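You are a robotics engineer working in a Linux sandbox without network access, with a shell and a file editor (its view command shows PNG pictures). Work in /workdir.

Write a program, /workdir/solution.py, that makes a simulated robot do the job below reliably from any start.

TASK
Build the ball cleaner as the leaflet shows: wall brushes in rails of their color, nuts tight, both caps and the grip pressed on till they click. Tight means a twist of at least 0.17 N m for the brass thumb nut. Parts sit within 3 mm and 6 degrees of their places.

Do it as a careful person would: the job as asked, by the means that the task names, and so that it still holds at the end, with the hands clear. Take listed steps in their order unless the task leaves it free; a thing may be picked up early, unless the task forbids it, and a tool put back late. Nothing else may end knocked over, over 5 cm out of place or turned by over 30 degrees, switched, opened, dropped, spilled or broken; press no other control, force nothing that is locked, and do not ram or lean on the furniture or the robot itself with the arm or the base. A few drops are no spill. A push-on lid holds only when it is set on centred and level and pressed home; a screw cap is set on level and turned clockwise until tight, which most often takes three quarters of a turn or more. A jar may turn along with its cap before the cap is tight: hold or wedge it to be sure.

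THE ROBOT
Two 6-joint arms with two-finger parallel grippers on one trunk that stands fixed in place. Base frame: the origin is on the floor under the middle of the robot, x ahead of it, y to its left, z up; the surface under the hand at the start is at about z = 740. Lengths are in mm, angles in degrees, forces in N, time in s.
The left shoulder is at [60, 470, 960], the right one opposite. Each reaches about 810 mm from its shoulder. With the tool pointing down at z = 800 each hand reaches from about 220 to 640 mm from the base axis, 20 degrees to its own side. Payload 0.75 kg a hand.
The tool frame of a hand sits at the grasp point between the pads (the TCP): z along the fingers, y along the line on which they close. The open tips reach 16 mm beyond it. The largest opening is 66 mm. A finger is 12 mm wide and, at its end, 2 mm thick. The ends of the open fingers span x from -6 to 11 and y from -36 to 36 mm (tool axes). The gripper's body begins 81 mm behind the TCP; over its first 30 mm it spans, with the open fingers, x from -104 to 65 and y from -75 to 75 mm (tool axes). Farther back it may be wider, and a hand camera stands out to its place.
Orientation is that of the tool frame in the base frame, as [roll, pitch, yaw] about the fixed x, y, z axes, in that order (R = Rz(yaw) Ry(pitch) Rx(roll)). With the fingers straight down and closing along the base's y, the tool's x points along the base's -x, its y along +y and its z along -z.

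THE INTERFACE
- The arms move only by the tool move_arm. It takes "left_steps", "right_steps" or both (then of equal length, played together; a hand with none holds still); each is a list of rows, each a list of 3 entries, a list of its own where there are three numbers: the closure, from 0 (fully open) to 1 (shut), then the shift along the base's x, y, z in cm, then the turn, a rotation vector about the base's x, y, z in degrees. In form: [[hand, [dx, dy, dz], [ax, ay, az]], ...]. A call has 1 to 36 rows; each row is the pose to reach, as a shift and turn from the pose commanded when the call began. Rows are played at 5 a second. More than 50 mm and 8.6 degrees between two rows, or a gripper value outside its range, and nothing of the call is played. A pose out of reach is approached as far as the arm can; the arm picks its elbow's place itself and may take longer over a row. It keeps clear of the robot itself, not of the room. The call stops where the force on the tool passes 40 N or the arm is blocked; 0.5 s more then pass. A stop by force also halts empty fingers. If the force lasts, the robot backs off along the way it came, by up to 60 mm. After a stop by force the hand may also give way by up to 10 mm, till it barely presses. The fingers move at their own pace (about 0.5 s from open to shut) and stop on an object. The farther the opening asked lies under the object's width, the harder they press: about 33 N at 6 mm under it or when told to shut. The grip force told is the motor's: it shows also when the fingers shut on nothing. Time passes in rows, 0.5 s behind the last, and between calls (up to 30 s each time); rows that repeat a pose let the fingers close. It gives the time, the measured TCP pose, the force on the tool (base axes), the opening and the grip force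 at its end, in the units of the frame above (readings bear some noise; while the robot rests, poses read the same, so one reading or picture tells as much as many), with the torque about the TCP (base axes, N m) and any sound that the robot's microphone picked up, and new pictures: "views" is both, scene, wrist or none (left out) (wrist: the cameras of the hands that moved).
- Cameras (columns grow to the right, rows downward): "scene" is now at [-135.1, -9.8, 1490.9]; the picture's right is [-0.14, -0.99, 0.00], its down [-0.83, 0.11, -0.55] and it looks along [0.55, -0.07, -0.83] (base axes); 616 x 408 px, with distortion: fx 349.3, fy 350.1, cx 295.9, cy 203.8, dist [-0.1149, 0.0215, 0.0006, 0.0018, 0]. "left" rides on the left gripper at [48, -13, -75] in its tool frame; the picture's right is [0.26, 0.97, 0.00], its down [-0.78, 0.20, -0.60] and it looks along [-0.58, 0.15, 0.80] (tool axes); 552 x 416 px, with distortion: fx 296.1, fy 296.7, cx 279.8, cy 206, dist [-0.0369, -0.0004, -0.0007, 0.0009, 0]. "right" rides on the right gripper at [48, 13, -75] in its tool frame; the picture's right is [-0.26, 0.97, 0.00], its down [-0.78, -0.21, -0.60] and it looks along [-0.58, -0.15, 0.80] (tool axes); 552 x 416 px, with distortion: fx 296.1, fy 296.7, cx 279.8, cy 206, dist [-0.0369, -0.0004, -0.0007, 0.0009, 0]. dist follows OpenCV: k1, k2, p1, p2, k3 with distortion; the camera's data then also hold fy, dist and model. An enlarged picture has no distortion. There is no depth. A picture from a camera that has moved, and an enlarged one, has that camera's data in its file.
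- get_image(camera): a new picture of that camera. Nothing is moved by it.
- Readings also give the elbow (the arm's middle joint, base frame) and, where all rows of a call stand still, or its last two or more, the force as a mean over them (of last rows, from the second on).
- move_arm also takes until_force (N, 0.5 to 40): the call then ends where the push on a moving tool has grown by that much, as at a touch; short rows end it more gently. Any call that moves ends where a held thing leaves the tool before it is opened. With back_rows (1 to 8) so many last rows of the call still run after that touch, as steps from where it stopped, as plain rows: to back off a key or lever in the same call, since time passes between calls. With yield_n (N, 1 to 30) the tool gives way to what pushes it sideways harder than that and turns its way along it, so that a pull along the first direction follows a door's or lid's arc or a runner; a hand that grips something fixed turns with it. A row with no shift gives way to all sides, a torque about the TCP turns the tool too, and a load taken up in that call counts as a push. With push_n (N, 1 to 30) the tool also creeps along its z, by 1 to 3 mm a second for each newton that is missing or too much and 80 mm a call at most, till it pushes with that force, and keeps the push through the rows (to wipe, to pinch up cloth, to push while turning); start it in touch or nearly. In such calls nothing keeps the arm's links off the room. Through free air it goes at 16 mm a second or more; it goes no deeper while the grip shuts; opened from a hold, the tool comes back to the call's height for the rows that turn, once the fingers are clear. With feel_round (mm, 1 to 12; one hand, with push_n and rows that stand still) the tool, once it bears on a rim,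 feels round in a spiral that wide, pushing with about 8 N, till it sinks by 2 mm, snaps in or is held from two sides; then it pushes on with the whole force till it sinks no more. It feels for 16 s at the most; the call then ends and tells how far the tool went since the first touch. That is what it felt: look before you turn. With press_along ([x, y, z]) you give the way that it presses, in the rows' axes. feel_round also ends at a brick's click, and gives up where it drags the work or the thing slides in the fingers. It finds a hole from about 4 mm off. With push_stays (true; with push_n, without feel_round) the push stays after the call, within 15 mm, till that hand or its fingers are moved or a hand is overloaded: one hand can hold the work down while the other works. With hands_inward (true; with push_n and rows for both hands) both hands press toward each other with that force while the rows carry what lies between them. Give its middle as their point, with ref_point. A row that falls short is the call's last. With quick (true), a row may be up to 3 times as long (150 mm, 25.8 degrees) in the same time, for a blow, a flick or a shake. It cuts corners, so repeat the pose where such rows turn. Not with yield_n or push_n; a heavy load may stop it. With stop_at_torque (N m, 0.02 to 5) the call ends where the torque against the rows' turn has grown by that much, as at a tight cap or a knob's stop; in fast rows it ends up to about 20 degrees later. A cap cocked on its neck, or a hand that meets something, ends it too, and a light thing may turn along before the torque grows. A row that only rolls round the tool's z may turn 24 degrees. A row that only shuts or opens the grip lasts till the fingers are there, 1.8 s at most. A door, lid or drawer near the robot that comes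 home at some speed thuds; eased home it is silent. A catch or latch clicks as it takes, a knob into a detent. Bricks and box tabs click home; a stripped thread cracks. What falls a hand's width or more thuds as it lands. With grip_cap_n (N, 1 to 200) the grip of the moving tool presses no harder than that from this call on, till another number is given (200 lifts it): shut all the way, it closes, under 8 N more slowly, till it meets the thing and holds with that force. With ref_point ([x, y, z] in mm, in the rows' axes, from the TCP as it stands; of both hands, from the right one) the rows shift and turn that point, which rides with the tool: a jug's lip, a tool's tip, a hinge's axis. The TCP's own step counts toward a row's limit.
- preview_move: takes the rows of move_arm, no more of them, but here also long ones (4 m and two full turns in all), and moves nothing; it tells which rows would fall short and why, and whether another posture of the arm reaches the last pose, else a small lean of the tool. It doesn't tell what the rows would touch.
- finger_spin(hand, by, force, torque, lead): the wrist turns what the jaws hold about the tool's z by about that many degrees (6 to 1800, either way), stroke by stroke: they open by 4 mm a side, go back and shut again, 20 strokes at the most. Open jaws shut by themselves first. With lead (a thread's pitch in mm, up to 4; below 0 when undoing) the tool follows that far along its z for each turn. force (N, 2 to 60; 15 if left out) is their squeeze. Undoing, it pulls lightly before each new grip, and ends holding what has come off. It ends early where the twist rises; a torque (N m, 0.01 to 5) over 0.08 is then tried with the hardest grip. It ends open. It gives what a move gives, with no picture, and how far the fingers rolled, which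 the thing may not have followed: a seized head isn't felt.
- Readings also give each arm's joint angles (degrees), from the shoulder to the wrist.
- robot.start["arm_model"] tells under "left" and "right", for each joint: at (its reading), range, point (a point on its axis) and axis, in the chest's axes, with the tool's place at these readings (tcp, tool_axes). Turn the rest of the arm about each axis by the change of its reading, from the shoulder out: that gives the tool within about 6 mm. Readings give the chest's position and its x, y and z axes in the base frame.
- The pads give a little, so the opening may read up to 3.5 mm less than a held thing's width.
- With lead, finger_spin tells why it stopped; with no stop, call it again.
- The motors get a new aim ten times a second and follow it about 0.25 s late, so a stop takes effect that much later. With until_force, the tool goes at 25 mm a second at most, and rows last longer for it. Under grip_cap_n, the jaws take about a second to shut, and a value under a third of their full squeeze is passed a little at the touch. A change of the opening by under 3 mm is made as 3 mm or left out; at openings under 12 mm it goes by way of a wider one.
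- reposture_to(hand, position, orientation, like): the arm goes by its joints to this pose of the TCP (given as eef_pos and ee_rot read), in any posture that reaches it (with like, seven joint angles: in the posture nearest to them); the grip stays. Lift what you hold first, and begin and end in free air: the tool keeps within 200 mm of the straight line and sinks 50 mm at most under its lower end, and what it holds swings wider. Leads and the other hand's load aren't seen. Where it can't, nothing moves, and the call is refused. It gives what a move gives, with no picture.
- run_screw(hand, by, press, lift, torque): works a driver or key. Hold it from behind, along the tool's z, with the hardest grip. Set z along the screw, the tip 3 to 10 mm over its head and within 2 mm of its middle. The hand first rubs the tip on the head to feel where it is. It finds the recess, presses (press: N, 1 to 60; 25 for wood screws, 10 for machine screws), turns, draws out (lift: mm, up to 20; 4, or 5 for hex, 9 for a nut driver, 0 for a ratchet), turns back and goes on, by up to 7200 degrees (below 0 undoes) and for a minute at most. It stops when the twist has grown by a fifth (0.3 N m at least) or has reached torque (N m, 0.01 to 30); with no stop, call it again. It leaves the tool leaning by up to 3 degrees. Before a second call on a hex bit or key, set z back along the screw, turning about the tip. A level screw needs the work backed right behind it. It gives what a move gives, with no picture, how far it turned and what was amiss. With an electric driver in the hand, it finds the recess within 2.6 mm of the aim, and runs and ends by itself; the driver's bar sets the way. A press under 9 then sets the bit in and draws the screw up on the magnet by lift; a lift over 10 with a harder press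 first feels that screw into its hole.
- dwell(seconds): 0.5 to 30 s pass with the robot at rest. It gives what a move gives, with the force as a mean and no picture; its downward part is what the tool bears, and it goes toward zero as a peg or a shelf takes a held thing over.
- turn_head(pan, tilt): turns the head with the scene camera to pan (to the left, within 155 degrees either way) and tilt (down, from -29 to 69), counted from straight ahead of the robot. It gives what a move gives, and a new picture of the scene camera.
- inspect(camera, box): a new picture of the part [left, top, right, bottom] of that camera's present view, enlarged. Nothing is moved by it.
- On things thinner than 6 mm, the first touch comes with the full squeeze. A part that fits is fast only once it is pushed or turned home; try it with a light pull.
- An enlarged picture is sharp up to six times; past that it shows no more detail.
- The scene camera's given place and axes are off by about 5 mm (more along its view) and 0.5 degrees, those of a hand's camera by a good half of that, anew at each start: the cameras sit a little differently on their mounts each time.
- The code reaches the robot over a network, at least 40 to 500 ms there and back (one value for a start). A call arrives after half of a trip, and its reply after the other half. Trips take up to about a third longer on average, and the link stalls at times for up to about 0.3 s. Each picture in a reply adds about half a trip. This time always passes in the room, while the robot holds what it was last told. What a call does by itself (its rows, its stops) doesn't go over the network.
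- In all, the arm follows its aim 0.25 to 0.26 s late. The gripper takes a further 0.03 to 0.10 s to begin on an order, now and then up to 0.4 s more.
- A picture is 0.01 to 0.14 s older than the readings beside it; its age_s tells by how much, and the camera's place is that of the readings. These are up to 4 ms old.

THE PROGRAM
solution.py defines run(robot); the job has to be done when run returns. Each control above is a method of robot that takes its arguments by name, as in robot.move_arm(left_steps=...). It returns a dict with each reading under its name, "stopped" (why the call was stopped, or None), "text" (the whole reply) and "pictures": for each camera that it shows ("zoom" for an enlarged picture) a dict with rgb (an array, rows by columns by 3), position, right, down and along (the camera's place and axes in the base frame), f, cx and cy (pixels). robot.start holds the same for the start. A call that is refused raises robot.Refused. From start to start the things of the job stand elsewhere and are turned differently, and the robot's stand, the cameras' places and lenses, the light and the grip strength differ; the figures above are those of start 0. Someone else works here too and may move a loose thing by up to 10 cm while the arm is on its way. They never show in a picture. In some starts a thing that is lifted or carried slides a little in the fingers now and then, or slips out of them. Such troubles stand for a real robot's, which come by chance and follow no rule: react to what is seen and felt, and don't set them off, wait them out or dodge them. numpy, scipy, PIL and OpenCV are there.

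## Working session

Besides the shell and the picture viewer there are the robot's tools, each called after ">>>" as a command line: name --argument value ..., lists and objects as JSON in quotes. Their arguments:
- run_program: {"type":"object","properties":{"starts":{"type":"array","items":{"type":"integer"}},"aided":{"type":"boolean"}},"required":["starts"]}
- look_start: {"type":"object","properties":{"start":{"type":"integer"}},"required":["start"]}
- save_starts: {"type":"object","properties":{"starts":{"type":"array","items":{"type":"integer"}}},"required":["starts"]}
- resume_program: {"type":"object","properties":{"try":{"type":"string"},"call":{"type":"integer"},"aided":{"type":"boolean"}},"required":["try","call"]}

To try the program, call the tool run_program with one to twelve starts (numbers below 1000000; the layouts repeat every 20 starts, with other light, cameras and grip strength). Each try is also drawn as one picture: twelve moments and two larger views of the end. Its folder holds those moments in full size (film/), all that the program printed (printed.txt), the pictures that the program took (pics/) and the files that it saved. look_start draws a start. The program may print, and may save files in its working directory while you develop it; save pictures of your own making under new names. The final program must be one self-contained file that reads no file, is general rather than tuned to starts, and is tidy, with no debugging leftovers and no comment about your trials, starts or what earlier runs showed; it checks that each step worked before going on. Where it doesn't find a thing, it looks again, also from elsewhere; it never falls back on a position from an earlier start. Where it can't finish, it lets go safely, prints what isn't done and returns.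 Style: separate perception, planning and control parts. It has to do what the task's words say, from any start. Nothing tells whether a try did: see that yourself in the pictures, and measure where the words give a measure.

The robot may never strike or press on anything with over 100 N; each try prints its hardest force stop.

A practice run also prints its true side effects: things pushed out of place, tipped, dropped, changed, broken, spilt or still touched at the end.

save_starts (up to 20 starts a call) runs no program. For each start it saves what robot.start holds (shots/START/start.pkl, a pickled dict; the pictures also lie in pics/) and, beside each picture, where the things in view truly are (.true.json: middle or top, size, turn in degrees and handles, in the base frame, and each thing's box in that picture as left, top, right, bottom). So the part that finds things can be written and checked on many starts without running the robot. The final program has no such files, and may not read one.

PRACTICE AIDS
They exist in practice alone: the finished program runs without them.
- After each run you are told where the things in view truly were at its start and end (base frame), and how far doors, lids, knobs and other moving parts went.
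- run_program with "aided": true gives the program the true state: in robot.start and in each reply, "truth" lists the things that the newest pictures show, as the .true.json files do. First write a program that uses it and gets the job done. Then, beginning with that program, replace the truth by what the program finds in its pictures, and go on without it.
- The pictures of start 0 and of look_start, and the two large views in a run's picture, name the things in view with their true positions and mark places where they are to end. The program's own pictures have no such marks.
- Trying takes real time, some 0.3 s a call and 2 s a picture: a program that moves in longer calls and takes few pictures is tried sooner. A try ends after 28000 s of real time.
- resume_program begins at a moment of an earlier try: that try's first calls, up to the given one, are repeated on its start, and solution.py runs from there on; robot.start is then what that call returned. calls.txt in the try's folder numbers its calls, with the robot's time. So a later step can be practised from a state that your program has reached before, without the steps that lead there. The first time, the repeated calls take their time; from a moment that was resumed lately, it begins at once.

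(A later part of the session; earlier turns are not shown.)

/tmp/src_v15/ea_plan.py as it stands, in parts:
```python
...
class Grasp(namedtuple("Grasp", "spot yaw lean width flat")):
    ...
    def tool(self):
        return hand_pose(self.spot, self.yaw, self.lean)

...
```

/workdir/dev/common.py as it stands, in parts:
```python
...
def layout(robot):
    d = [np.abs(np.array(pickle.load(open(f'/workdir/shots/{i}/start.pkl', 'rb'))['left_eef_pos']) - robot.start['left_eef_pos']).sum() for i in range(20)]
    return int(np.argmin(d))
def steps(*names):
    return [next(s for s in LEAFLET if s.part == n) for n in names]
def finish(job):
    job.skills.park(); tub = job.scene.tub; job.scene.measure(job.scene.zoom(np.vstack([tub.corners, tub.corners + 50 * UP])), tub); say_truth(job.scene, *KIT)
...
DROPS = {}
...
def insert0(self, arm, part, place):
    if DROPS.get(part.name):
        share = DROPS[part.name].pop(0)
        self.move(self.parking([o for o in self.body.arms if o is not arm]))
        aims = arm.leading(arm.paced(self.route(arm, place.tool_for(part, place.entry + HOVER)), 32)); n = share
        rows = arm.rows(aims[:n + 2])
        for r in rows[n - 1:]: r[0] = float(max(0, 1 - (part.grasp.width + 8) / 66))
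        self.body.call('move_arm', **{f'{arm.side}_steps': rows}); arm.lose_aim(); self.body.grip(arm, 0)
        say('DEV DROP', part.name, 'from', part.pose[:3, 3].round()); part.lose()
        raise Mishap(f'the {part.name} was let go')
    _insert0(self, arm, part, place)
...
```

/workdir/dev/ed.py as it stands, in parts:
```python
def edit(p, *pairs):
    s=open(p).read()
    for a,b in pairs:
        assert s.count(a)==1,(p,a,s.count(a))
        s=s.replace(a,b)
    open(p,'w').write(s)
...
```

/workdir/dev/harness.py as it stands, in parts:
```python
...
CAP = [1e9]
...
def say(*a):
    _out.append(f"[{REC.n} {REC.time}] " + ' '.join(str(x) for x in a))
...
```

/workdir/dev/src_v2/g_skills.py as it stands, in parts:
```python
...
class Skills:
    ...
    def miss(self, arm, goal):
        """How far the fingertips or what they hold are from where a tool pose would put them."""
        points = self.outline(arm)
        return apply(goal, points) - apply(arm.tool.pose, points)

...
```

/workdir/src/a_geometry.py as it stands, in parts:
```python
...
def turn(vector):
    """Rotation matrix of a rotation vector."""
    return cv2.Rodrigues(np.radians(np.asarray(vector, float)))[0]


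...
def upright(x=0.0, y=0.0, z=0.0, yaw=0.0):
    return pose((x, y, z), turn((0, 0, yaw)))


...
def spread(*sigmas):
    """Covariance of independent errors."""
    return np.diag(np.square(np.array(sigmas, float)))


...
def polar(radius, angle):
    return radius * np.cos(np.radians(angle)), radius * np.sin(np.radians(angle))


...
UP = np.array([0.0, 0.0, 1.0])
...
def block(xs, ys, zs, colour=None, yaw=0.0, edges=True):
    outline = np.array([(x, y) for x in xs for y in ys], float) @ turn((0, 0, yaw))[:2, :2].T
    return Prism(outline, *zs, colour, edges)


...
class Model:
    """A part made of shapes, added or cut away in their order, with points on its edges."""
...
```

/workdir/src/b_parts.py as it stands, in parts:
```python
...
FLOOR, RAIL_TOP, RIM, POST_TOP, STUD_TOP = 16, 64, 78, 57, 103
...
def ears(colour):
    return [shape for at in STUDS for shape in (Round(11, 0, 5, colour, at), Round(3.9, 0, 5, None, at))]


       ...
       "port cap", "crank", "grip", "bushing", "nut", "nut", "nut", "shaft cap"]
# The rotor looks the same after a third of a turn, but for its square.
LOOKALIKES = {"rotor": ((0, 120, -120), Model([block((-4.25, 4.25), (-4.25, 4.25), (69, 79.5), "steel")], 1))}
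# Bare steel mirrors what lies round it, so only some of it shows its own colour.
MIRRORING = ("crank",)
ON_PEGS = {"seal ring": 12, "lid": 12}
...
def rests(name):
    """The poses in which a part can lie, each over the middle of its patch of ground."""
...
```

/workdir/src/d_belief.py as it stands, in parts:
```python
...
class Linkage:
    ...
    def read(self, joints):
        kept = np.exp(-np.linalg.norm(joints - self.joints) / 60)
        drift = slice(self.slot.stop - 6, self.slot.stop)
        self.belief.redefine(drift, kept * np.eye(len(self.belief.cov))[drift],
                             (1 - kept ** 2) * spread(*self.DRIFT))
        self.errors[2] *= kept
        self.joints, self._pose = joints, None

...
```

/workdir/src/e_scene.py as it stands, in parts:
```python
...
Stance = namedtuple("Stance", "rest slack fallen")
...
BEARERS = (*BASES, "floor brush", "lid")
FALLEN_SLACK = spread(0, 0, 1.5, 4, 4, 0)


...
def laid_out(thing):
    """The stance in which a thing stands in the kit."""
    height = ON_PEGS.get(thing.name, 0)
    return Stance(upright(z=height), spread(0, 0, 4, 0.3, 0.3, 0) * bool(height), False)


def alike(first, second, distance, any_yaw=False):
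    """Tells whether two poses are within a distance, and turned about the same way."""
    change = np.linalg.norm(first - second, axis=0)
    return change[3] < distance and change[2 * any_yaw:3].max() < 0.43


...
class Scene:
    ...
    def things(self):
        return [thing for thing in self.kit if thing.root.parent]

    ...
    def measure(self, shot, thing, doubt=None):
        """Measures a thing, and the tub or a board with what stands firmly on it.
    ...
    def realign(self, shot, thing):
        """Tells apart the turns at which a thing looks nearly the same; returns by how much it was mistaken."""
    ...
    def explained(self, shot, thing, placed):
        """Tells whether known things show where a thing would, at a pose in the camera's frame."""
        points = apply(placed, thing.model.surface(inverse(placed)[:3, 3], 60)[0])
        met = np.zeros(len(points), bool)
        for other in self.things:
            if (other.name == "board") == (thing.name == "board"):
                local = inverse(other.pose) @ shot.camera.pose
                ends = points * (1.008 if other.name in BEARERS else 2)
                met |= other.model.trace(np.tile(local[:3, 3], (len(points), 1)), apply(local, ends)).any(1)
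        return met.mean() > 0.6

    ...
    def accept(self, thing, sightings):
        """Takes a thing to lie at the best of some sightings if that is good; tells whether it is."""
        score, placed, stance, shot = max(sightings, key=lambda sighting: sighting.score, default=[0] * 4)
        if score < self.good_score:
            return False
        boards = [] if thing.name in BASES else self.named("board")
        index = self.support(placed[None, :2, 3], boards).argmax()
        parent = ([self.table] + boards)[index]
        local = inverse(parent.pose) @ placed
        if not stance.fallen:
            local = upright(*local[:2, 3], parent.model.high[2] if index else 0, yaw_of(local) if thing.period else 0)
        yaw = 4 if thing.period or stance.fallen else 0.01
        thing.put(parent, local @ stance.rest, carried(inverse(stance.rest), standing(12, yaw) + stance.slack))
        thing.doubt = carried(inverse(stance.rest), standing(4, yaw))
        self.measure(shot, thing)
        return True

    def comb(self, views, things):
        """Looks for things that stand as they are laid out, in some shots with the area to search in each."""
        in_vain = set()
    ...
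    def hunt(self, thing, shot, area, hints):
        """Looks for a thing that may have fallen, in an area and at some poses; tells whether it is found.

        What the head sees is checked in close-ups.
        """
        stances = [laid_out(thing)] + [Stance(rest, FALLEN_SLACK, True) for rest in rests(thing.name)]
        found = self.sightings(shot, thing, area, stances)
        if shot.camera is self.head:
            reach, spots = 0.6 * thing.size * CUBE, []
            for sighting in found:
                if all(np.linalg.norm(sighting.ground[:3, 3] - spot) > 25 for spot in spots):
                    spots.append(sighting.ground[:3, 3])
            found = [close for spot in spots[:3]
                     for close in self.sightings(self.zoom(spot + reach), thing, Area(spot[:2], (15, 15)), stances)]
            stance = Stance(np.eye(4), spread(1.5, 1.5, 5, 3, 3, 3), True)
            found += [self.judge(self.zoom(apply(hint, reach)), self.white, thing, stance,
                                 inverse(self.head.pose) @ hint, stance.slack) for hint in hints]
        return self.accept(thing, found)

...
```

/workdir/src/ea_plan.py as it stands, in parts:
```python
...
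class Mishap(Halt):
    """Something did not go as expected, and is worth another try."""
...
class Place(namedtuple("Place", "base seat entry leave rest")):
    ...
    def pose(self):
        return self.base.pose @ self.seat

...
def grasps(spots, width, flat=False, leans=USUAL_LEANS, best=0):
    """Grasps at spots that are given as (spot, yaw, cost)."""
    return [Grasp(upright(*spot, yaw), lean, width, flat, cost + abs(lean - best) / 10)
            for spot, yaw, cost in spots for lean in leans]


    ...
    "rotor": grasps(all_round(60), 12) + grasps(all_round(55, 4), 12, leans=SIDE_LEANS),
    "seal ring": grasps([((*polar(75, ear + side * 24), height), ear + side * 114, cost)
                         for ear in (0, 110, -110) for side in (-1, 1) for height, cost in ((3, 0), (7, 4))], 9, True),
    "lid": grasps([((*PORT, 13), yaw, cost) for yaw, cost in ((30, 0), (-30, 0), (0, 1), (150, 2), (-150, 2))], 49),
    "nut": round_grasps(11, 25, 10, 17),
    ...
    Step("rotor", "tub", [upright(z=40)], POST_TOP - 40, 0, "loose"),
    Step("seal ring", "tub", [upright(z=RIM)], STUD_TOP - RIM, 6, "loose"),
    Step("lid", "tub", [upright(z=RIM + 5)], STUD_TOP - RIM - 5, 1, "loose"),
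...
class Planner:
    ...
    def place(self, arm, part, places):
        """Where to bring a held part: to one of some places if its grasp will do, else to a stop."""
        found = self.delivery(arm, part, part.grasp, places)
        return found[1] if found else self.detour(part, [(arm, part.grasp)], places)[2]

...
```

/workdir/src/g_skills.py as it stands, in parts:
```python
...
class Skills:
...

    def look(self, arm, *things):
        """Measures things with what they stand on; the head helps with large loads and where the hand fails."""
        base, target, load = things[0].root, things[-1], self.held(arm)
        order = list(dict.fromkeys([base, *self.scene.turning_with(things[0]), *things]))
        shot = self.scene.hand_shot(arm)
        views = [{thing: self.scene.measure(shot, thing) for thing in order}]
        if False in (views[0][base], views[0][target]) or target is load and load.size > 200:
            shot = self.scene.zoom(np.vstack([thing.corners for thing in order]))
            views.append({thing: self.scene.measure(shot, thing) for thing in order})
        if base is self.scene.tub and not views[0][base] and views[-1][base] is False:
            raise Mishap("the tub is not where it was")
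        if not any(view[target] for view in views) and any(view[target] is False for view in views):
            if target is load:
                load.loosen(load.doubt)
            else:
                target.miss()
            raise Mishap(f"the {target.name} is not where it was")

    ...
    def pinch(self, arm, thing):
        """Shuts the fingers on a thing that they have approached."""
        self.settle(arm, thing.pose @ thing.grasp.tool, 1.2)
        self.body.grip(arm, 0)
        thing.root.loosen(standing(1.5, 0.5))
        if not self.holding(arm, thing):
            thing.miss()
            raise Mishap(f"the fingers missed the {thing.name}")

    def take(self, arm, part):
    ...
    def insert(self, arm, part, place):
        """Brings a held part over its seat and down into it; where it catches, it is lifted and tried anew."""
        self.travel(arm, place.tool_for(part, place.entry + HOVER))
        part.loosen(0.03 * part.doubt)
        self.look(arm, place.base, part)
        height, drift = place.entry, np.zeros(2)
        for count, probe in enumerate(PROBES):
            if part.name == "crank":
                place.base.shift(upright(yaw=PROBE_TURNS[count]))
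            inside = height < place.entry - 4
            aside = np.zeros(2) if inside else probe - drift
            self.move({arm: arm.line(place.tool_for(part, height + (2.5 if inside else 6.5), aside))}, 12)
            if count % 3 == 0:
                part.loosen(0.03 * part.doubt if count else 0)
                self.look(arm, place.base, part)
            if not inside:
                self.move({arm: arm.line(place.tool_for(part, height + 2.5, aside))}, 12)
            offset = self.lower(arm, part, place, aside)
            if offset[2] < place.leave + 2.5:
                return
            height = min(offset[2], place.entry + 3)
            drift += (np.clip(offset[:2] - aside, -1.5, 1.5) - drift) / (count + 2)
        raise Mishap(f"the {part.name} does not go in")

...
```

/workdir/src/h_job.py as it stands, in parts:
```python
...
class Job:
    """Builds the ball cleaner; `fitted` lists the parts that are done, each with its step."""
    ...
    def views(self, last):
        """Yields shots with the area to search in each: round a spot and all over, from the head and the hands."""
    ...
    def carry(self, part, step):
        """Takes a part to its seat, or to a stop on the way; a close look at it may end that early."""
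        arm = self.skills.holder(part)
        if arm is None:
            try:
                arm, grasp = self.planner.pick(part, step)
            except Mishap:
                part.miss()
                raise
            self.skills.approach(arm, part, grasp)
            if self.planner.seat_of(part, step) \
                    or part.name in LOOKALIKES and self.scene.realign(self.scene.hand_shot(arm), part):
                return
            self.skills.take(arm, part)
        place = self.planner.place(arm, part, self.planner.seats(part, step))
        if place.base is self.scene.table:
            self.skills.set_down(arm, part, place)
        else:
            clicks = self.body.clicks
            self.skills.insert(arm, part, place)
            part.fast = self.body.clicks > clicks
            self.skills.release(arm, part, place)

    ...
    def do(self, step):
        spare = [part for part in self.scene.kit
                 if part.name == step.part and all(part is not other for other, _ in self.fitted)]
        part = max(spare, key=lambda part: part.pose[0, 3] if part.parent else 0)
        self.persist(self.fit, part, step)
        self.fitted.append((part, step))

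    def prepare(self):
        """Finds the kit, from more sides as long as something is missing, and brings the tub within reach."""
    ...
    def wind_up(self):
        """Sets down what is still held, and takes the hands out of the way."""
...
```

```bash
cd /workdir && for d in runs/029_start* runs/021_start* runs/020_start*; do awk '/in hand/{h=$0; n=0; ring=(last ~ /seal ring/)} /APPROACH/{last=$0} ring && /fit (left|right|scene) seal ring/{n++; if(n<=2){sub(/.*share/,""); sub(/[0-9.]+s *$/,""); s=s $0}} ring && /LOWERED|MISHAP/{sub(/.*in hand/,"",h); print FILENAME, h, s; s=""; ring=0}' $d/say.txt | sed 's/runs.//; s/.say.txt//' | cut -c1-190; done; grep -B12 "seal ring slipped" runs/023_start105/say.txt | grep -E "grip|in hand|APPROACH" | cut -c1-150; grep -B12 "seal ring slipped" runs/011_start2/say.txt | grep -E "grip|in hand|APPROACH" | cut -c1-150;
```

```text
029_start319  [-4.8  0.2  0.1  0.9  0.1 -3.4]  0.62 n 70 twist [-0.6 -0.2 -0.2 -0.   0.5 -0.5]  0.68 n 395 twist [-0.   1.5 -0.8 -0.4 -0.3  0.4] 
029_start324  [-4.4  0.3 -0.   1.4  0.5 -3.4] 
029_start324  [ 2.6  6.6  0.6  0.3  0.1 -6. ]  0.63 n 80 twist [ 0.1  0.6 -0.4  0.3 -0.2 -0.5]  0.63 n 511 twist [ 0.8 -2.4 -4.  -1.1 -0.3  0.5] 
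029_start326  [-5.1  0.3 -1.1  1.4  1.2 -3.4]  0.61 n 56 twist [-0.8 -0.1 -0.6 -0.   0.6 -0.7]  0.70 n 392 twist [ 0.2  1.3 -0.6 -0.5 -0.6  0.6] 
029_start336  [-5.   0.2 -1.8  1.8  0.8 -3.3] 
029_start345  [-4.7  0.2  0.2  0.5  0.1 -3.3]  0.57 n 71 twist [-0.4 -0.1 -0.5  0.1  0.7 -0.4]  0.69 n 391 twist [-0.   1.2 -0.8 -0.2 -0.8  0.3] 
029_start347  [-5.5  0.3 -0.9  1.1  0.6 -3.8]  0.63 n 61 twist [-0.5 -0.1 -0.4 -0.1  0.2 -0.5]  0.66 n 392 twist [ 0.4  1.2 -1.1 -0.3 -0.3  0.4] 
029_start353  [-4.5  0.4 -1.4  2.3  2.3 -3.7]  0.61 n 69 twist [-0.5 -0.1 -0.2 -0.   0.5 -0.4]  0.69 n 390 twist [ 0.1  1.1 -0.6 -0.3 -0.6  0.4] 
029_start355  [-5.1  0.1 -0.9  1.1  0.2 -3.5]  0.64 n 66 twist [-0.7 -0.2 -0.1 -0.   0.2 -0.6]  0.67 n 399 twist [ 1.2  0.9 -2.5 -0.3  0.1  0.6] 
029_start376  [-4.5  0.2 -0.6  1.2  0.2 -3.5]  0.63 n 67 twist [-0.7 -0.2 -0.2 -0.1  0.5 -0.6]  0.68 n 393 twist [ 0.3  1.4 -0.1 -0.7 -0.4  0.6] 
029_start387  [-5.   0.2 -2.7  2.   1.3 -3.6]  0.63 n 72 twist [-0.8 -0.2 -0.4 -0.   0.3 -0.7]  0.69 n 387 twist [ 0.6  1.5 -0.6 -0.5 -0.3  0.5] 
029_start396  [-4.6  0.1 -0.6  0.9 -0.4 -3.6]  0.65 n 67 twist [-0.6 -0.1 -0.2 -0.  -0.  -0.5]  0.68 n 397 twist [ 0.6  1.5 -1.5 -0.5  0.1  0.7] 
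029_start397  [-4.6  0.3 -2.8  2.1  1.6 -3.7]  0.63 n 69 twist [-0.3 -0.1 -0.4 -0.1  1.1 -0.3]  0.71 n 391 twist [-0.2  1.2 -0.8 -0.3 -0.8  0.2] 
021_start0  [-4.5  0.3  0.8  1.   0.7 -3.6]  0.62 n 73 twist [-0.4 -0.  -0.3 -0.   0.9 -0.3]  0.71 n 393 twist [-0.4  1.  -0.5 -0.2 -1.   0.2] 
021_start1  [-4.1  0.2 -0.4  0.9  0.1 -3.6]  0.64 n 66 twist [-0.6 -0.1 -0.2 -0.   0.4 -0.5]  0.69 n 401 twist [-0.   0.9 -0.7 -0.3 -0.4  0.5] 
021_start10  [-4.9  0.3 -4.5  2.   1.6 -3.7]  0.66 n 57 twist [-0.5 -0.1 -0.3 -0.1  0.7 -0.5]  0.68 n 394 twist [ 0.3  1.2 -1.4 -0.2 -0.7  0.5] 
021_start11  [-5.2  0.2 -2.9  1.2  1.5 -3.1]  0.63 n 65 twist [-0.9 -0.2 -0.2 -0.1  0.6 -0.6]  0.70 n 401 twist [-0.2  1.4 -1.1 -0.3 -0.7  0.3] 
021_start2  [-4.7  0.2 -1.6  1.7  1.1 -3.3]  0.62 n 73 twist [-0.5 -0.1 -0.4  0.   0.8 -0.5]  0.70 n 392 twist [-0.2  1.4 -0.3 -0.5 -0.7  0.3] 
021_start3  [-5.3  0.3 -2.   1.8  1.3 -3.5]  0.65 n 57 twist [-0.6 -0.1 -0.3 -0.2  0.4 -0.6]  0.68 n 394 twist [ 0.3  1.2 -0.5 -0.5 -0.3  0.5] 
021_start4  [-4.8  0.2  0.7  0.7  0.3 -3.7]  0.64 n 61 twist [-0.4 -0.1 -0.5 -0.   0.5 -0.4]  0.68 n 390 twist [-0.3  1.2 -0.4 -0.5 -0.8  0.5] 
021_start5  [-5.2  0.3 -1.4  1.5  1.  -3.8]  0.61 n 61 twist [-0.8 -0.2 -0.5 -0.1  0.6 -0.7]  0.66 n 396 twist [ 0.3  1.4 -0.5 -0.6 -0.6  0.6] 
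021_start6  [-4.3  0.3  0.   1.4  0.9 -3.9]  0.61 n 70 twist [ 0.   0.1 -0.4 -0.   1.1 -0.1]  0.70 n 389 twist [-0.7  1.   0.3 -0.3 -1.1  0.1] 
021_start7  [-5.2  0.2 -0.9  1.2  0.5 -3.8]  0.65 n 52 twist [-0.6 -0.  -0.3 -0.2  0.2 -0.6]  0.69 n 392 twist [ 0.3  1.3 -1.  -0.3 -0.1  0.5] 
021_start8  [-5.3  0.2 -2.8  1.7  1.  -3.6]  0.63 n 57 twist [-0.6 -0.2 -0.7 -0.1  1.1 -0.7]  0.69 n 399 twist [ 0.4  1.2 -1.7 -0.3 -0.8  0.4] 
021_start9  [-4.9  0.2  0.3  0.6 -0.2 -3.6]  0.65 n 68 twist [-0.4 -0.1 -0.4 -0.   0.4 -0.4]  0.70 n 397 twist [-0.5  1.6 -2.  -0.1 -0.3  0.4] 
020_start10  [-4.8  0.3 -1.1  1.4  1.  -3.8]  0.65 n 59 twist [-0.4 -0.1 -0.6 -0.   0.7 -0.4]  0.67 n 382 twist [ 0.2  1.3 -0.7 -0.4 -0.6  0.4] 
020_start11  [-4.7  0.1  0.5  0.5 -0.4 -3.3]  0.61 n 67 twist [-0.3 -0.2 -0.1 -0.   0.6 -0.3]  0.70 n 400 twist [-0.7  1.4 -1.  -0.2 -0.6  0.2] 
020_start12  [-4.1  0.3  2.   1.2 -0.2 -3.8]  0.62 n 65 twist [-0.6 -0.1 -0.3 -0.2  0.1 -0.6]  0.67 n 391 twist [ 0.2  1.1 -0.  -0.5 -0.1  0.5] 
020_start13  [-5.2  0.3 -1.9  1.7  1.2 -3.6]  0.62 n 70 twist [-0.5 -0.1 -0.2 -0.1  0.3 -0.5]  0.69 n 399 twist [ 0.2  1.1 -1.1 -0.3 -0.3  0.5] 
020_start14  [-4.4  0.2 -1.5  1.5  0.7 -3.5] 
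020_start14  [-5.2  0.1  1.6 -0.8 -0.5 -3.4]  0.66 n 70 twist [-0.7 -0.1 -0.2 -0.  -0.  -0.5]  0.66 n 395 twist [ 0.5  1.2 -1.3 -0.3 -0.3  0.4] 
020_start15  [-6.5  0.2 -0.5  0.7  0.4 -2.7]  0.68 n 53 twist [-0.8 -0.1  0.1 -0.2 -0.2 -0.7]  0.67 n 394 twist [ 0.9  1.4 -1.8 -0.3  0.3  0.5] 
020_start16  [-4.2  0.2 -1.6  1.7  0.8 -3.8]  0.62 n 73 twist [-0.4 -0.1 -0.2 -0.   0.9 -0.4]  0.70 n 392 twist [ 0.1  1.4 -0.5 -0.4 -0.6  0.3] 
020_start17  [-4.2  0.1 -1.5  1.8  0.7 -3.5]  0.60 n 66 twist [-0.6 -0.2 -0.3 -0.   0.7 -0.5]  0.70 n 392 twist [-0.1  1.7 -1.1 -0.5 -0.4  0.4] 
020_start18  [-4.7  0.2 -0.6  0.9  0.3 -3.7]  0.62 n 72 twist [-0.5 -0.1 -0.4  0.   0.3 -0.5]  0.71 n 395 twist [-0.1  1.3 -1.2 -0.2 -0.4  0.3] 
020_start19  [-4.9  0.3 -0.9  1.3  0.6 -3.5]  0.64 n 67 twist [-0.9 -0.2 -0.3 -0.1  0.4 -0.7]  0.70 n 393 twist [ 0.1  1.4 -0.9 -0.4 -0.3  0.5] 
020_start8  [-5.5  0.2 -0.7  1.   0.5 -3.2]  0.63 n 57 twist [-0.6 -0.2 -0.3 -0.1  0.3 -0.6]  0.69 n 396 twist [ 0.3  1.3 -1.8 -0.2 -0.4  0.3] 
020_start9  [-4.9  0.3 -3.   1.9  1.4 -3.7]  0.64 n 70 twist [-0.5 -0.1 -0.4 -0.1  0.5 -0.5]  0.68 n 397 twist [ 0.   1.3 -1.6 -0.2 -0.3  0.5] 
[72 153.0]   fit scene grip share 0.82 n 108 twist [ 2.2 -1.4 -2.8 -0.  -0.  -0. ] 0.0s 
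[72 153.0] SURVEY 1s missing [] board [572. 297. 739.] -0; board [ 571. -286.  739.] 0; tub [297. -44. 739.] 5; lid [ 605. -347.  763.] -0; seal ring 
[100 157.4] grip left 0 -> 8.3 22.2 [11.1  0.6  0.2]
[103 158.8]   in hand [-6.2  0.3 -2.   1.4  1.9 -2.7]
```

```bash
cd /workdir && cp -r src /tmp/src_029 && cat dev/ed.py && cat > /tmp/e.py <<'EOF'
exec(open('dev/ed.py').read())
edit('src/b_parts.py',
 ('''# The rotor looks the same after a third of a turn, but for its square.
LOOKALIKES = {"rotor": ((0, 120, -120), Model([block((-4.25, 4.25), (-4.25, 4.25), (69, 79.5), "steel")], 1))}
''','''# After some turns these parts look the same but for a detail: the rotor's square, and one of the ring's ears.
LOOKALIKES = {"rotor": ((0, 120, -120), Model([block((-4.25, 4.25), (-4.25, 4.25), (69, 79.5), "steel")], 1)),
              "seal ring": ((0, 110, -110), Model(ears("black")))}
'''))
edit('src/e_scene.py',
 ('''def alike(first''','''def all_stances(thing):
    """The stances in which a thing may be found after a fall; a wide one may lie aslant on other things."""
    stances = [laid_out(thing)] + [Stance(rest, FALLEN_SLACK, True) for rest in rests(thing.name)]
    return stances + [Stance(rest, ASLANT_SLACK, True) for rest in ASLANT if thing.name in ON_PEGS]


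def alike(first'''),
 ('''FALLEN_SLACK = spread(0, 0, 1.5, 4, 4, 0)
''','''FALLEN_SLACK, ASLANT_SLACK = spread(0, 0, 1.5, 4, 4, 0), spread(3, 3, 14, 7, 7, 2)
ASLANT = [upright(z=15), upright(z=60)] + [pose(45 * UP, turn((*polar(20, side), 0))) for side in range(0, 360, 60)]
'''),
 ('''        stances = [laid_out(thing)] + [Stance(rest, FALLEN_SLACK, True) for rest in rests(thing.name)]
        found = self''','''        stances = all_stances(thing)
        found = self'''),
 ('1.008 if','1.005 if'),
 ('''        self.measure(shot, thing)
        return True
''','''        self.measure(shot, thing)
        if thing.name in LOOKALIKES:
            self.realign(shot, thing)
        return True
'''))
edit('src/ea_plan.py',
 ('''    "seal ring": grasps([((*polar(75, ear + side * 24), height), ear + side * 114, cost)
                         for ear in (0, 110, -110) for side in (-1, 1) for height, cost in ((3, 0), (7, 4))], 9, True),
''','''    "seal ring": grasps([((*polar(75, ear + side * 20), height), ear + side * 110, 0.8 * height)
                         for ear in (0, 110, -110) for side in (-1, 1) for height in (0, 2.5, 4.5, 6, 7.5)], 9, True),
'''),
 ('STUD_TOP - RIM, 6, "loose")','STUD_TOP - RIM, 9, "loose")'))
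edit('src/g_skills.py',
 ('''    def look(self, arm, *things):
        """Measures things with what they stand on; the head helps with large loads and where the hand fails."""''',
  '''    def look(self, arm, *things, twice=False):
        """Measures things with what they stand on; the head looks too if asked, at wide loads, and in doubt."""'''),
 ('''        if False in (views[0][base], views[0][target]) or target''','''        if twice or False in (views[0][base], views[0][target]) or target'''),
 ('''            aside = np.zeros(2) if inside else probe - drift
''','''            aside = probe if inside else probe - drift
'''),
 ('''                self.look(arm, place.base, part)
            if not inside''','''                self.look(arm, place.base, part, twice=count > 0)
            if not inside'''),
 ('''            thing.miss()
            raise Mishap(f"the fingers missed''','''            thing.miss()
            arm.setbacks.append(arm.tool.pose)
            raise Mishap(f"the fingers missed'''))
edit('src/h_job.py',
 ('''                    or part.name in LOOKALIKES and self''','''                    or part.name == "rotor" and self'''))
EOF
python3 /tmp/e.py && cat > dev/y4.py <<'EOF'
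def main(robot):
    k = layout(robot); job = Job(robot); say('layout', k); CAP[0] = 1100
    rng = np.random.default_rng(int(abs(robot.start['left_force'][0] * 1000 + robot.start['right_force'][1] * 100)) + k)
    job.prepare()
    for step in steps('floor brush', 'rotor', 'seal ring', 'lid'):
        if step.part in ('lid', 'seal ring'): DROPS[step.part] = [int(rng.integers(6, 22))]
        t0 = robot.time; say('######## STEP', step.part)
        try:
            job.do(step); print('OK', step.part, round(robot.time - t0))
        except Halt as h:
            say('GIVEN UP', h); print('GIVEN UP', step.part, h); job.wind_up()
    finish(job)
TRIES = 6
EOF
sed -n '120,200p' dev/common.py; sed -i 's/; n = share$/; n = min(share, len(aims) - 2)/' dev/common.py; ./build.sh dev/y4.py && timeout 500 python3 dev/mock.py dev/y4.py 0 2>&1 | tail -8
```

```text
def edit(p, *pairs):
    s=open(p).read()
    for a,b in pairs:
        assert s.count(a)==1,(p,a,s.count(a))
        s=s.replace(a,b)
    open(p,'w').write(s)
def between(p,a,b=None):
    s=open(p).read(); i=s.index(a); return s[i:s.index(b,i)] if b else s[i:]
    say('  HUNT', thing.name, np.round(area.middle), r, thing.pose[:3, 3].round(1), 'tilt', round(tilt_of(thing.pose)), f'{_time.process_time() - t0:.0f}s')
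    for n, p, t in truths():
        if n == thing.name and np.linalg.norm(p[:2, 3] - area.middle) < 220: say('    TRUE', {k: v for k, v in t.items() if k not in ('box', 'camera')})
    return r
Scene.hunt = hunt
_set_down = Skills.set_down
def set_down(self, arm, part, place):
    say('  SET DOWN', part.name, place.pose[:3, 3].round(), 'tilt', round(tilt_of(place.pose))); _set_down(self, arm, part, place)
Skills.set_down = set_down
OK floor brush 34
OK rotor 28
Trouble: the seal ring was let go.
OK seal ring 50
Trouble: the lid was let go.
OK lid 49
robot time 198 cpu 3
```

>>> run_program --starts '[112,113,114,115,116,117,118,119]' --aided true

```text
start 112: the program ran to its end; ended at 49 s after 25 calls; force stops 0; side effects: none; picture: runs/030_start112/film.png
truly, at the start (base frame, mm): ball cleaner tub middle [482.0, 1.0, 791.0], turned -85.0 degrees; round floor brush middle [595.0, 355.0, 761.0], turned -89.0 degrees; red wall brush middle [454.0, 174.0, 779.0], turned -89.0 degrees; red wall brush middle [594.0, 178.0, 779.0], turned -89.0 degrees; blue wall brush middle [524.0, 176.0, 779.0], turned -89.0 degrees; blue wall brush middle [664.0, 179.0, 779.0], turned -89.0 degrees; paddle rotor middle [464.0, 281.0, 793.0], turned -29.0 degrees; seal ring middle [605.0, 355.0, 763.0], turned -89.0 degrees; teal bushing middle [461.0, 394.0, 758.0], turned -89.0 degrees; ball cleaner lid middle [615.0, -342.0, 769.0], turned -90.0 degrees; crank arm middle [465.0, -275.0, 767.0], turned -90.0 degrees; brass thumb nut middle [675.0, -155.0, 757.0], turned -90.0 degrees; brass thumb nut middle [610.0, -155.0, 757.0], turned -90.0 degrees; brass thumb nut middle [545.0, -155.0, 757.0], turned -90.0 degrees; green port cap middle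 [472.0, -168.0, 755.0], turned -90.0 degrees; black shaft cap middle [530.0, -218.0, 757.0], turned -90.0 degrees
truly, at the end (base frame, mm): ball cleaner tub middle [482.0, 1.0, 791.0], turned -85.0 degrees; round floor brush middle [595.0, 355.0, 761.0], turned -89.0 degrees; red wall brush middle [454.0, 174.0, 779.0], turned -89.0 degrees; red wall brush middle [594.0, 178.0, 779.0], turned -89.0 degrees; blue wall brush middle [524.0, 176.0, 779.0], turned -89.0 degrees; blue wall brush middle [664.0, 179.0, 779.0], turned -89.0 degrees; paddle rotor middle [464.0, 281.0, 793.0], turned -29.0 degrees; seal ring middle [605.0, 355.0, 763.0], turned -89.0 degrees; teal bushing middle [461.0, 394.0, 758.0], turned -89.0 degrees; ball cleaner lid middle [615.0, -342.0, 769.0], turned -90.0 degrees; crank arm middle [465.0, -275.0, 767.0], turned -90.0 degrees; brass thumb nut middle [675.0, -155.0, 757.0], turned -90.0 degrees; brass thumb nut middle [610.0, -155.0, 757.0], turned -90.0 degrees; brass thumb nut middle [545.0, -155.0, 757.0], turned -90.0 degrees; green port cap middle [472.0, -168.0, 755.0], turned -90.0 degrees; black shaft cap middle [530.0, -218.0, 757.0], turned -90.0 degrees
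Trouble: no hand can reach the tub.
Trouble: no hand can reach the tub.
Trouble: no hand can reach the tub.
Trouble: no hand can reach the tub.
Trouble: no hand can reach the tub.
Trouble: no hand can reach the tub.
Traceback (most recent call last):
  File "solution.py", line 2401, in dev_run
    try: main(REC)
         ~~~~^^^^^
  File "solution.py", line 2539, in main
    job.prepare()
    ~~~~~~~~~~~^^
  File "solution.py", line 2304, in prepare
    self.persist(self.fetch, self.scene.tub)
    ~~~~~~~~~~~~^^^^^^^^^^^^^^^^^^^^^^^^^^^^
  File "solution.py", line 2204, in persist
    raise Halt(mishap)
<run_path>.Halt: no hand can reach the tub

start 113: the program ran to its end; ended at 496 s after 220 calls; force stops 0; side effects: none; picture: runs/030_start113/film.png
truly, at the start (base frame, mm): ball cleaner tub middle [507.0, 3.0, 791.0], turned -86.0 degrees; round floor brush middle [591.0, 359.0, 761.0], turned -88.0 degrees; red wall brush middle [451.0, 178.0, 779.0], turned -88.0 degrees; red wall brush middle [591.0, 182.0, 779.0], turned -88.0 degrees; blue wall brush middle [521.0, 180.0, 779.0], turned -88.0 degrees; blue wall brush middle [661.0, 184.0, 779.0], turned -88.0 degrees; paddle rotor middle [461.0, 285.0, 793.0], turned -28.0 degrees; seal ring middle [601.0, 359.0, 763.0], turned -88.0 degrees; teal bushing middle [456.0, 398.0, 758.0], turned -88.0 degrees; ball cleaner lid middle [615.0, -342.0, 769.0], turned -90.0 degrees; crank arm middle [465.0, -275.0, 767.0], turned -90.0 degrees; brass thumb nut middle [675.0, -155.0, 757.0], turned -90.0 degrees; brass thumb nut middle [610.0, -155.0, 757.0], turned -90.0 degrees; brass thumb nut middle [545.0, -155.0, 757.0], turned -90.0 degrees; green port cap middle [472.0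, -168.0, 755.0], turned -90.0 degrees; black shaft cap middle [530.0, -218.0, 757.0], turned -90.0 degrees
truly, at the end (base frame, mm): ball cleaner tub middle [294.0, -40.0, 791.0], turned -86.0 degrees; round floor brush middle [292.0, -40.0, 768.0], turned -125.0 degrees; red wall brush middle [450.0, 178.0, 779.0], turned -88.0 degrees; red wall brush middle [590.0, 182.0, 779.0], turned -88.0 degrees; blue wall brush middle [520.0, 180.0, 779.0], turned -88.0 degrees; blue wall brush middle [660.0, 185.0, 779.0], turned -88.0 degrees; paddle rotor middle [282.0, -41.0, 824.0], turned -87.0 degrees; seal ring middle [350.0, -5.0, 823.0], turned -95.0 degrees; teal bushing middle [456.0, 399.0, 758.0], turned -88.0 degrees; ball cleaner lid middle [303.0, -39.0, 831.0], turned -86.0 degrees; crank arm middle [464.0, -274.0, 767.0], turned -90.0 degrees; brass thumb nut middle [675.0, -156.0, 757.0], turned -90.0 degrees; brass thumb nut middle [610.0, -155.0, 757.0], turned -90.0 degrees; brass thumb nut middle [545.0, -155.0, 757.0], turned -90.0 degrees; green port cap middle [473.0, -170.0, 755.0], turned -88.0 degrees; black shaft cap middle [529.0, -218.0, 757.0], turned -90.0 degrees
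OK floor brush 34
OK rotor 25
Trouble: the seal ring was let go.
Trouble: the fingers missed the seal ring.
Trouble: no hand can bring the seal ring to its place.
Trouble: no hand can bring the seal ring to its place.
Trouble: no hand can bring the seal ring to its place.
Trouble: no hand can bring the seal ring to its place.
GIVEN UP seal ring no hand can bring the seal ring to its place
Trouble: the lid was let go.
OK lid 105

start 114: the program ran to its end; ended at 316 s after 173 calls; force stops 0; side effects: none; picture: runs/030_start114/film.png
truly, at the start (base frame, mm): ball cleaner tub middle [529.0, 18.0, 791.0], turned -94.0 degrees; round floor brush middle [600.0, 374.0, 761.0], turned -90.0 degrees; red wall brush middle [455.0, 197.0, 779.0], turned -90.0 degrees; red wall brush middle [595.0, 197.0, 779.0], turned -90.0 degrees; blue wall brush middle [525.0, 197.0, 779.0], turned -90.0 degrees; blue wall brush middle [665.0, 196.0, 779.0], turned -90.0 degrees; paddle rotor middle [468.0, 303.0, 793.0], turned -30.0 degrees; seal ring middle [611.0, 373.0, 763.0], turned -90.0 degrees; teal bushing middle [468.0, 417.0, 758.0], turned -90.0 degrees; ball cleaner lid middle [615.0, -342.0, 769.0], turned -90.0 degrees; crank arm middle [465.0, -274.0, 767.0], turned -90.0 degrees; brass thumb nut middle [675.0, -155.0, 757.0], turned -90.0 degrees; brass thumb nut middle [610.0, -155.0, 757.0], turned -90.0 degrees; brass thumb nut middle [545.0, -155.0, 757.0], turned -90.0 degrees; green port cap middle [472.0, -168.0, 755.0], turned -90.0 degrees; black shaft cap middle [530.0, -218.0, 757.0], turned -90.0 degrees
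truly, at the end (base frame, mm): ball cleaner tub middle [292.0, -38.0, 791.0], turned -86.0 degrees; round floor brush middle [290.0, -38.0, 768.0], turned -146.0 degrees; red wall brush middle [455.0, 197.0, 779.0], turned -90.0 degrees; red wall brush middle [595.0, 197.0, 779.0], turned -90.0 degrees; blue wall brush middle [525.0, 197.0, 779.0], turned -90.0 degrees; blue wall brush middle [665.0, 197.0, 779.0], turned -90.0 degrees; paddle rotor middle [279.0, -38.0, 824.0], turned -86.0 degrees; seal ring middle [300.0, -37.0, 820.0], turned -86.0 degrees; teal bushing middle [467.0, 417.0, 758.0], turned -90.0 degrees; ball cleaner lid middle [300.0, -37.0, 831.0], turned -86.0 degrees; crank arm middle [465.0, -274.0, 767.0], turned -90.0 degrees; brass thumb nut middle [675.0, -155.0, 757.0], turned -90.0 degrees; brass thumb nut middle [610.0, -155.0, 757.0], turned -90.0 degrees; brass thumb nut middle [544.0, -155.0, 757.0], turned -90.0 degrees; green port cap middle [471.0, -168.0, 755.0], turned -90.0 degrees; black shaft cap middle [529.0, -218.0, 757.0], turned -90.0 degrees
OK floor brush 31
OK rotor 27
Trouble: the seal ring was let go.
OK seal ring 79
Trouble: the lid was let go.
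OK lid 95

start 115: the program ran to its end; ended at 383 s after 192 calls; force stops 0; side effects: none; picture: runs/030_start115/film.png
truly, at the start (base frame, mm): ball cleaner tub middle [488.0, 14.0, 791.0], turned -90.0 degrees; round floor brush middle [597.0, 375.0, 761.0], turned -89.0 degrees; red wall brush middle [455.0, 196.0, 779.0], turned -89.0 degrees; red wall brush middle [595.0, 198.0, 779.0], turned -89.0 degrees; blue wall brush middle [525.0, 197.0, 779.0], turned -89.0 degrees; blue wall brush middle [665.0, 198.0, 779.0], turned -89.0 degrees; paddle rotor middle [466.0, 302.0, 793.0], turned -29.0 degrees; seal ring middle [608.0, 375.0, 763.0], turned -89.0 degrees; teal bushing middle [464.0, 416.0, 758.0], turned -89.0 degrees; ball cleaner lid middle [615.0, -342.0, 769.0], turned -90.0 degrees; crank arm middle [465.0, -275.0, 767.0], turned -90.0 degrees; brass thumb nut middle [675.0, -155.0, 757.0], turned -90.0 degrees; brass thumb nut middle [610.0, -155.0, 757.0], turned -90.0 degrees; brass thumb nut middle [545.0, -155.0, 757.0], turned -90.0 degrees; green port cap middle [472.0, -168.0, 755.0], turned -90.0 degrees; black shaft cap middle [530.0, -218.0, 757.0], turned -90.0 degrees
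truly, at the end (base frame, mm): ball cleaner tub middle [291.0, -41.0, 791.0], turned -87.0 degrees; round floor brush middle [289.0, -41.0, 768.0], turned -125.0 degrees; red wall brush middle [454.0, 196.0, 779.0], turned -89.0 degrees; red wall brush middle [594.0, 197.0, 779.0], turned -89.0 degrees; blue wall brush middle [524.0, 196.0, 779.0], turned -88.0 degrees; blue wall brush middle [664.0, 198.0, 779.0], turned -89.0 degrees; paddle rotor middle [279.0, -42.0, 824.0], turned -87.0 degrees; seal ring middle [298.0, -40.0, 820.0], turned -87.0 degrees; teal bushing middle [464.0, 416.0, 758.0], turned -89.0 degrees; ball cleaner lid middle [300.0, -40.0, 831.0], turned -87.0 degrees; crank arm middle [464.0, -274.0, 767.0], turned -90.0 degrees; brass thumb nut middle [675.0, -156.0, 757.0], turned -90.0 degrees; brass thumb nut middle [610.0, -155.0, 757.0], turned -90.0 degrees; brass thumb nut middle [545.0, -155.0, 757.0], turned -90.0 degrees; green port cap middle [472.0, -168.0, 755.0], turned -90.0 degrees; black shaft cap middle [529.0, -218.0, 757.0], turned -90.0 degrees
OK floor brush 38
OK rotor 45
Trouble: the seal ring was let go.
OK seal ring 104
Trouble: the lid was let go.
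OK lid 103

start 116: the program ran to its end; ended at 695 s after 241 calls; force stops 0; side effects: none; picture: runs/030_start116/film.png
truly, at the start (base frame, mm): ball cleaner tub middle [501.0, 27.0, 791.0], turned -89.0 degrees; round floor brush middle [600.0, 362.0, 761.0], turned -89.0 degrees; red wall brush middle [456.0, 184.0, 779.0], turned -89.0 degrees; red wall brush middle [596.0, 185.0, 779.0], turned -89.0 degrees; blue wall brush middle [526.0, 184.0, 779.0], turned -89.0 degrees; blue wall brush middle [666.0, 186.0, 779.0], turned -89.0 degrees; paddle rotor middle [468.0, 290.0, 793.0], turned -29.0 degrees; seal ring middle [610.0, 362.0, 763.0], turned -89.0 degrees; teal bushing middle [466.0, 404.0, 758.0], turned -89.0 degrees; ball cleaner lid middle [615.0, -342.0, 769.0], turned -90.0 degrees; crank arm middle [465.0, -275.0, 767.0], turned -90.0 degrees; brass thumb nut middle [675.0, -155.0, 757.0], turned -90.0 degrees; brass thumb nut middle [610.0, -155.0, 757.0], turned -90.0 degrees; brass thumb nut middle [545.0, -155.0, 757.0], turned -90.0 degrees; green port cap middle [472.0, -168.0, 755.0], turned -90.0 degrees; black shaft cap middle [530.0, -218.0, 757.0], turned -90.0 degrees
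truly, at the end (base frame, mm): ball cleaner tub middle [288.0, -38.0, 791.0], turned -87.0 degrees; round floor brush middle [285.0, -38.0, 768.0], turned -125.0 degrees; red wall brush middle [456.0, 183.0, 779.0], turned -89.0 degrees; red wall brush middle [596.0, 184.0, 779.0], turned -89.0 degrees; blue wall brush middle [526.0, 184.0, 779.0], turned -89.0 degrees; blue wall brush middle [666.0, 185.0, 779.0], turned -89.0 degrees; paddle rotor middle [275.0, -38.0, 824.0], turned -87.0 degrees; seal ring middle [405.0, 16.0, 822.0], turned -118.0 degrees; teal bushing middle [465.0, 403.0, 758.0], turned -89.0 degrees; ball cleaner lid middle [296.0, -37.0, 830.0], turned -87.0 degrees; crank arm middle [464.0, -274.0, 767.0], turned -90.0 degrees; brass thumb nut middle [675.0, -156.0, 757.0], turned -90.0 degrees; brass thumb nut middle [610.0, -156.0, 757.0], turned -90.0 degrees; brass thumb nut middle [545.0, -155.0, 757.0], turned -90.0 degrees; green port cap middle [472.0, -168.0, 755.0], turned -90.0 degrees; black shaft cap middle [529.0, -218.0, 757.0], turned -90.0 degrees
OK floor brush 52
OK rotor 41
Trouble: the seal ring was let go.
Trouble: no hand can bring the seal ring to its place.
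Trouble: no hand can bring the seal ring to its place.
Trouble: no hand can bring the seal ring to its place.
Trouble: the fingers missed the seal ring.
Trouble: a move was stopped: out of reach.
GIVEN UP seal ring a move was stopped: out of reach
Trouble: the lid was let go.
OK lid 107

start 117: the program ran to its end; ended at 557 s after 229 calls; force stops 0; side effects: none; picture: runs/030_start117/film.png
truly, at the start (base frame, mm): ball cleaner tub middle [509.0, 8.0, 791.0], turned -84.0 degrees; round floor brush middle [601.0, 361.0, 761.0], turned -90.0 degrees; red wall brush middle [457.0, 183.0, 779.0], turned -90.0 degrees; red wall brush middle [597.0, 184.0, 779.0], turned -90.0 degrees; blue wall brush middle [527.0, 184.0, 779.0], turned -90.0 degrees; blue wall brush middle [667.0, 184.0, 779.0], turned -90.0 degrees; paddle rotor middle [469.0, 290.0, 793.0], turned -30.0 degrees; seal ring middle [612.0, 361.0, 763.0], turned -90.0 degrees; teal bushing middle [468.0, 403.0, 758.0], turned -90.0 degrees; ball cleaner lid middle [615.0, -342.0, 769.0], turned -90.0 degrees; crank arm middle [465.0, -274.0, 767.0], turned -90.0 degrees; brass thumb nut middle [675.0, -155.0, 757.0], turned -90.0 degrees; brass thumb nut middle [610.0, -155.0, 757.0], turned -90.0 degrees; brass thumb nut middle [545.0, -155.0, 757.0], turned -90.0 degrees; green port cap middle [472.0, -168.0, 755.0], turned -90.0 degrees; black shaft cap middle [530.0, -218.0, 757.0], turned -90.0 degrees
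truly, at the end (base frame, mm): ball cleaner tub middle [296.0, -37.0, 791.0], turned -84.0 degrees; round floor brush middle [293.0, -37.0, 768.0], turned -143.0 degrees; red wall brush middle [456.0, 183.0, 779.0], turned -90.0 degrees; red wall brush middle [596.0, 184.0, 779.0], turned -90.0 degrees; blue wall brush middle [526.0, 184.0, 779.0], turned -90.0 degrees; blue wall brush middle [666.0, 184.0, 779.0], turned -90.0 degrees; paddle rotor middle [283.0, -38.0, 824.0], turned -85.0 degrees; seal ring middle [304.0, -37.0, 820.0], turned -84.0 degrees; teal bushing middle [467.0, 403.0, 758.0], turned -90.0 degrees; ball cleaner lid middle [304.0, -36.0, 831.0], turned -84.0 degrees; crank arm middle [465.0, -274.0, 767.0], turned -90.0 degrees; brass thumb nut middle [675.0, -155.0, 757.0], turned -90.0 degrees; brass thumb nut middle [610.0, -155.0, 757.0], turned -90.0 degrees; brass thumb nut middle [545.0, -155.0, 757.0], turned -90.0 degrees; green port cap middle [472.0, -168.0, 755.0], turned -90.0 degrees; black shaft cap middle [530.0, -218.0, 757.0], turned -90.0 degrees
OK floor brush 44
OK rotor 35
Trouble: the seal ring was let go.
Trouble: the fingers missed the seal ring.
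Trouble: no hand can bring the seal ring to its place.
Trouble: no hand can bring the seal ring to its place.
Trouble: the fingers missed the seal ring.
OK seal ring 266
Trouble: the lid was let go.
OK lid 115

start 118: the program ran to its end; ended at 521 s after 188 calls; force stops 0; side effects: none; picture: runs/030_start118/film.png
truly, at the start (base frame, mm): ball cleaner tub middle [539.0, -2.0, 791.0], turned -94.0 degrees; round floor brush middle [599.0, 341.0, 761.0], turned -91.0 degrees; red wall brush middle [452.0, 166.0, 779.0], turned -91.0 degrees; red wall brush middle [592.0, 164.0, 779.0], turned -91.0 degrees; blue wall brush middle [522.0, 165.0, 779.0], turned -91.0 degrees; blue wall brush middle [662.0, 163.0, 779.0], turned -91.0 degrees; paddle rotor middle [466.0, 272.0, 793.0], turned -31.0 degrees; seal ring middle [610.0, 341.0, 763.0], turned -91.0 degrees; teal bushing middle [467.0, 386.0, 758.0], turned -91.0 degrees; ball cleaner lid middle [615.0, -342.0, 769.0], turned -90.0 degrees; crank arm middle [465.0, -275.0, 767.0], turned -90.0 degrees; brass thumb nut middle [675.0, -155.0, 757.0], turned -90.0 degrees; brass thumb nut middle [610.0, -155.0, 757.0], turned -90.0 degrees; brass thumb nut middle [545.0, -155.0, 757.0], turned -90.0 degrees; green port cap middle [472.0, -168.0, 755.0], turned -90.0 degrees; black shaft cap middle [530.0, -218.0, 757.0], turned -90.0 degrees
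truly, at the end (base frame, mm): ball cleaner tub middle [292.0, -41.0, 791.0], turned -84.0 degrees; round floor brush middle [290.0, -42.0, 768.0], turned -143.0 degrees; red wall brush middle [454.0, 166.0, 780.0], turned -91.0 degrees; red wall brush middle [591.0, 164.0, 779.0], turned -91.0 degrees; blue wall brush middle [521.0, 165.0, 779.0], turned -91.0 degrees; blue wall brush middle [661.0, 163.0, 779.0], turned -91.0 degrees; paddle rotor middle [280.0, -43.0, 824.0], turned -85.0 degrees; seal ring middle [512.0, 124.0, 776.0], turned -104.0 degrees; teal bushing middle [466.0, 386.0, 758.0], turned -91.0 degrees; ball cleaner lid middle [300.0, -40.0, 826.0], turned -84.0 degrees; crank arm middle [461.0, -274.0, 767.0], turned -90.0 degrees; brass thumb nut middle [673.0, -156.0, 757.0], turned -90.0 degrees; brass thumb nut middle [608.0, -156.0, 757.0], turned -90.0 degrees; brass thumb nut middle [543.0, -155.0, 757.0], turned -91.0 degrees; green port cap middle [470.0, -168.0, 755.0], turned -90.0 degrees; black shaft cap middle [527.0, -218.0, 757.0], turned -90.0 degrees
OK floor brush 41
OK rotor 41
Trouble: the seal ring was let go.
Trouble: no hand can bring the seal ring to its place.
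Trouble: no hand can bring the seal ring to its place.
Trouble: no hand can bring the seal ring to its place.
Trouble: no hand can bring the seal ring to its place.
Trouble: no hand can bring the seal ring to its place.
GIVEN UP seal ring no hand can bring the seal ring to its place
Trouble: the lid was let go.
OK lid 150

start 119: the program ran to its end; ended at 546 s after 238 calls; force stops 0; side effects: none; picture: runs/030_start119/film.png
truly, at the start (base frame, mm): ball cleaner tub middle [535.0, 7.0, 791.0], turned -81.0 degrees; round floor brush middle [605.0, 362.0, 761.0], turned -90.0 degrees; red wall brush middle [460.0, 185.0, 779.0], turned -90.0 degrees; red wall brush middle [600.0, 185.0, 779.0], turned -90.0 degrees; blue wall brush middle [530.0, 185.0, 779.0], turned -90.0 degrees; blue wall brush middle [670.0, 185.0, 779.0], turned -90.0 degrees; paddle rotor middle [473.0, 291.0, 793.0], turned -30.0 degrees; seal ring middle [615.0, 362.0, 763.0], turned -90.0 degrees; teal bushing middle [472.0, 405.0, 758.0], turned -90.0 degrees; ball cleaner lid middle [615.0, -342.0, 769.0], turned -90.0 degrees; crank arm middle [465.0, -275.0, 767.0], turned -90.0 degrees; brass thumb nut middle [675.0, -155.0, 757.0], turned -90.0 degrees; brass thumb nut middle [610.0, -155.0, 757.0], turned -90.0 degrees; brass thumb nut middle [545.0, -155.0, 757.0], turned -90.0 degrees; green port cap middle [472.0, -168.0, 755.0], turned -90.0 degrees; black shaft cap middle [530.0, -218.0, 757.0], turned -90.0 degrees
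truly, at the end (base frame, mm): ball cleaner tub middle [304.0, -41.0, 791.0], turned -85.0 degrees; round floor brush middle [302.0, -42.0, 768.0], turned -144.0 degrees; red wall brush middle [459.0, 185.0, 779.0], turned -90.0 degrees; red wall brush middle [599.0, 185.0, 779.0], turned -90.0 degrees; blue wall brush middle [529.0, 185.0, 779.0], turned -90.0 degrees; blue wall brush middle [669.0, 185.0, 779.0], turned -90.0 degrees; paddle rotor middle [292.0, -42.0, 824.0], turned -87.0 degrees; seal ring middle [368.0, -15.0, 821.0], turned -84.0 degrees; teal bushing middle [471.0, 405.0, 758.0], turned -90.0 degrees; ball cleaner lid middle [313.0, -40.0, 831.0], turned -85.0 degrees; crank arm middle [464.0, -275.0, 767.0], turned -90.0 degrees; brass thumb nut middle [674.0, -156.0, 757.0], turned -90.0 degrees; brass thumb nut middle [609.0, -155.0, 757.0], turned -90.0 degrees; brass thumb nut middle [544.0, -156.0, 757.0], turned -91.0 degrees; green port cap middle [470.0, -169.0, 755.0], turned -90.0 degrees; black shaft cap middle [529.0, -218.0, 757.0], turned -90.0 degrees
OK floor brush 34
OK rotor 31
Trouble: the seal ring was let go.
Trouble: no hand can bring the seal ring to its place.
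Trouble: no hand can bring the seal ring to its place.
Trouble: no hand can bring the seal ring to its place.
Trouble: the fingers missed the seal ring.
Trouble: no hand can bring the seal ring to its place.
GIVEN UP seal ring no hand can bring the seal ring to its place
Trouble: the lid was let go.
OK lid 102
```

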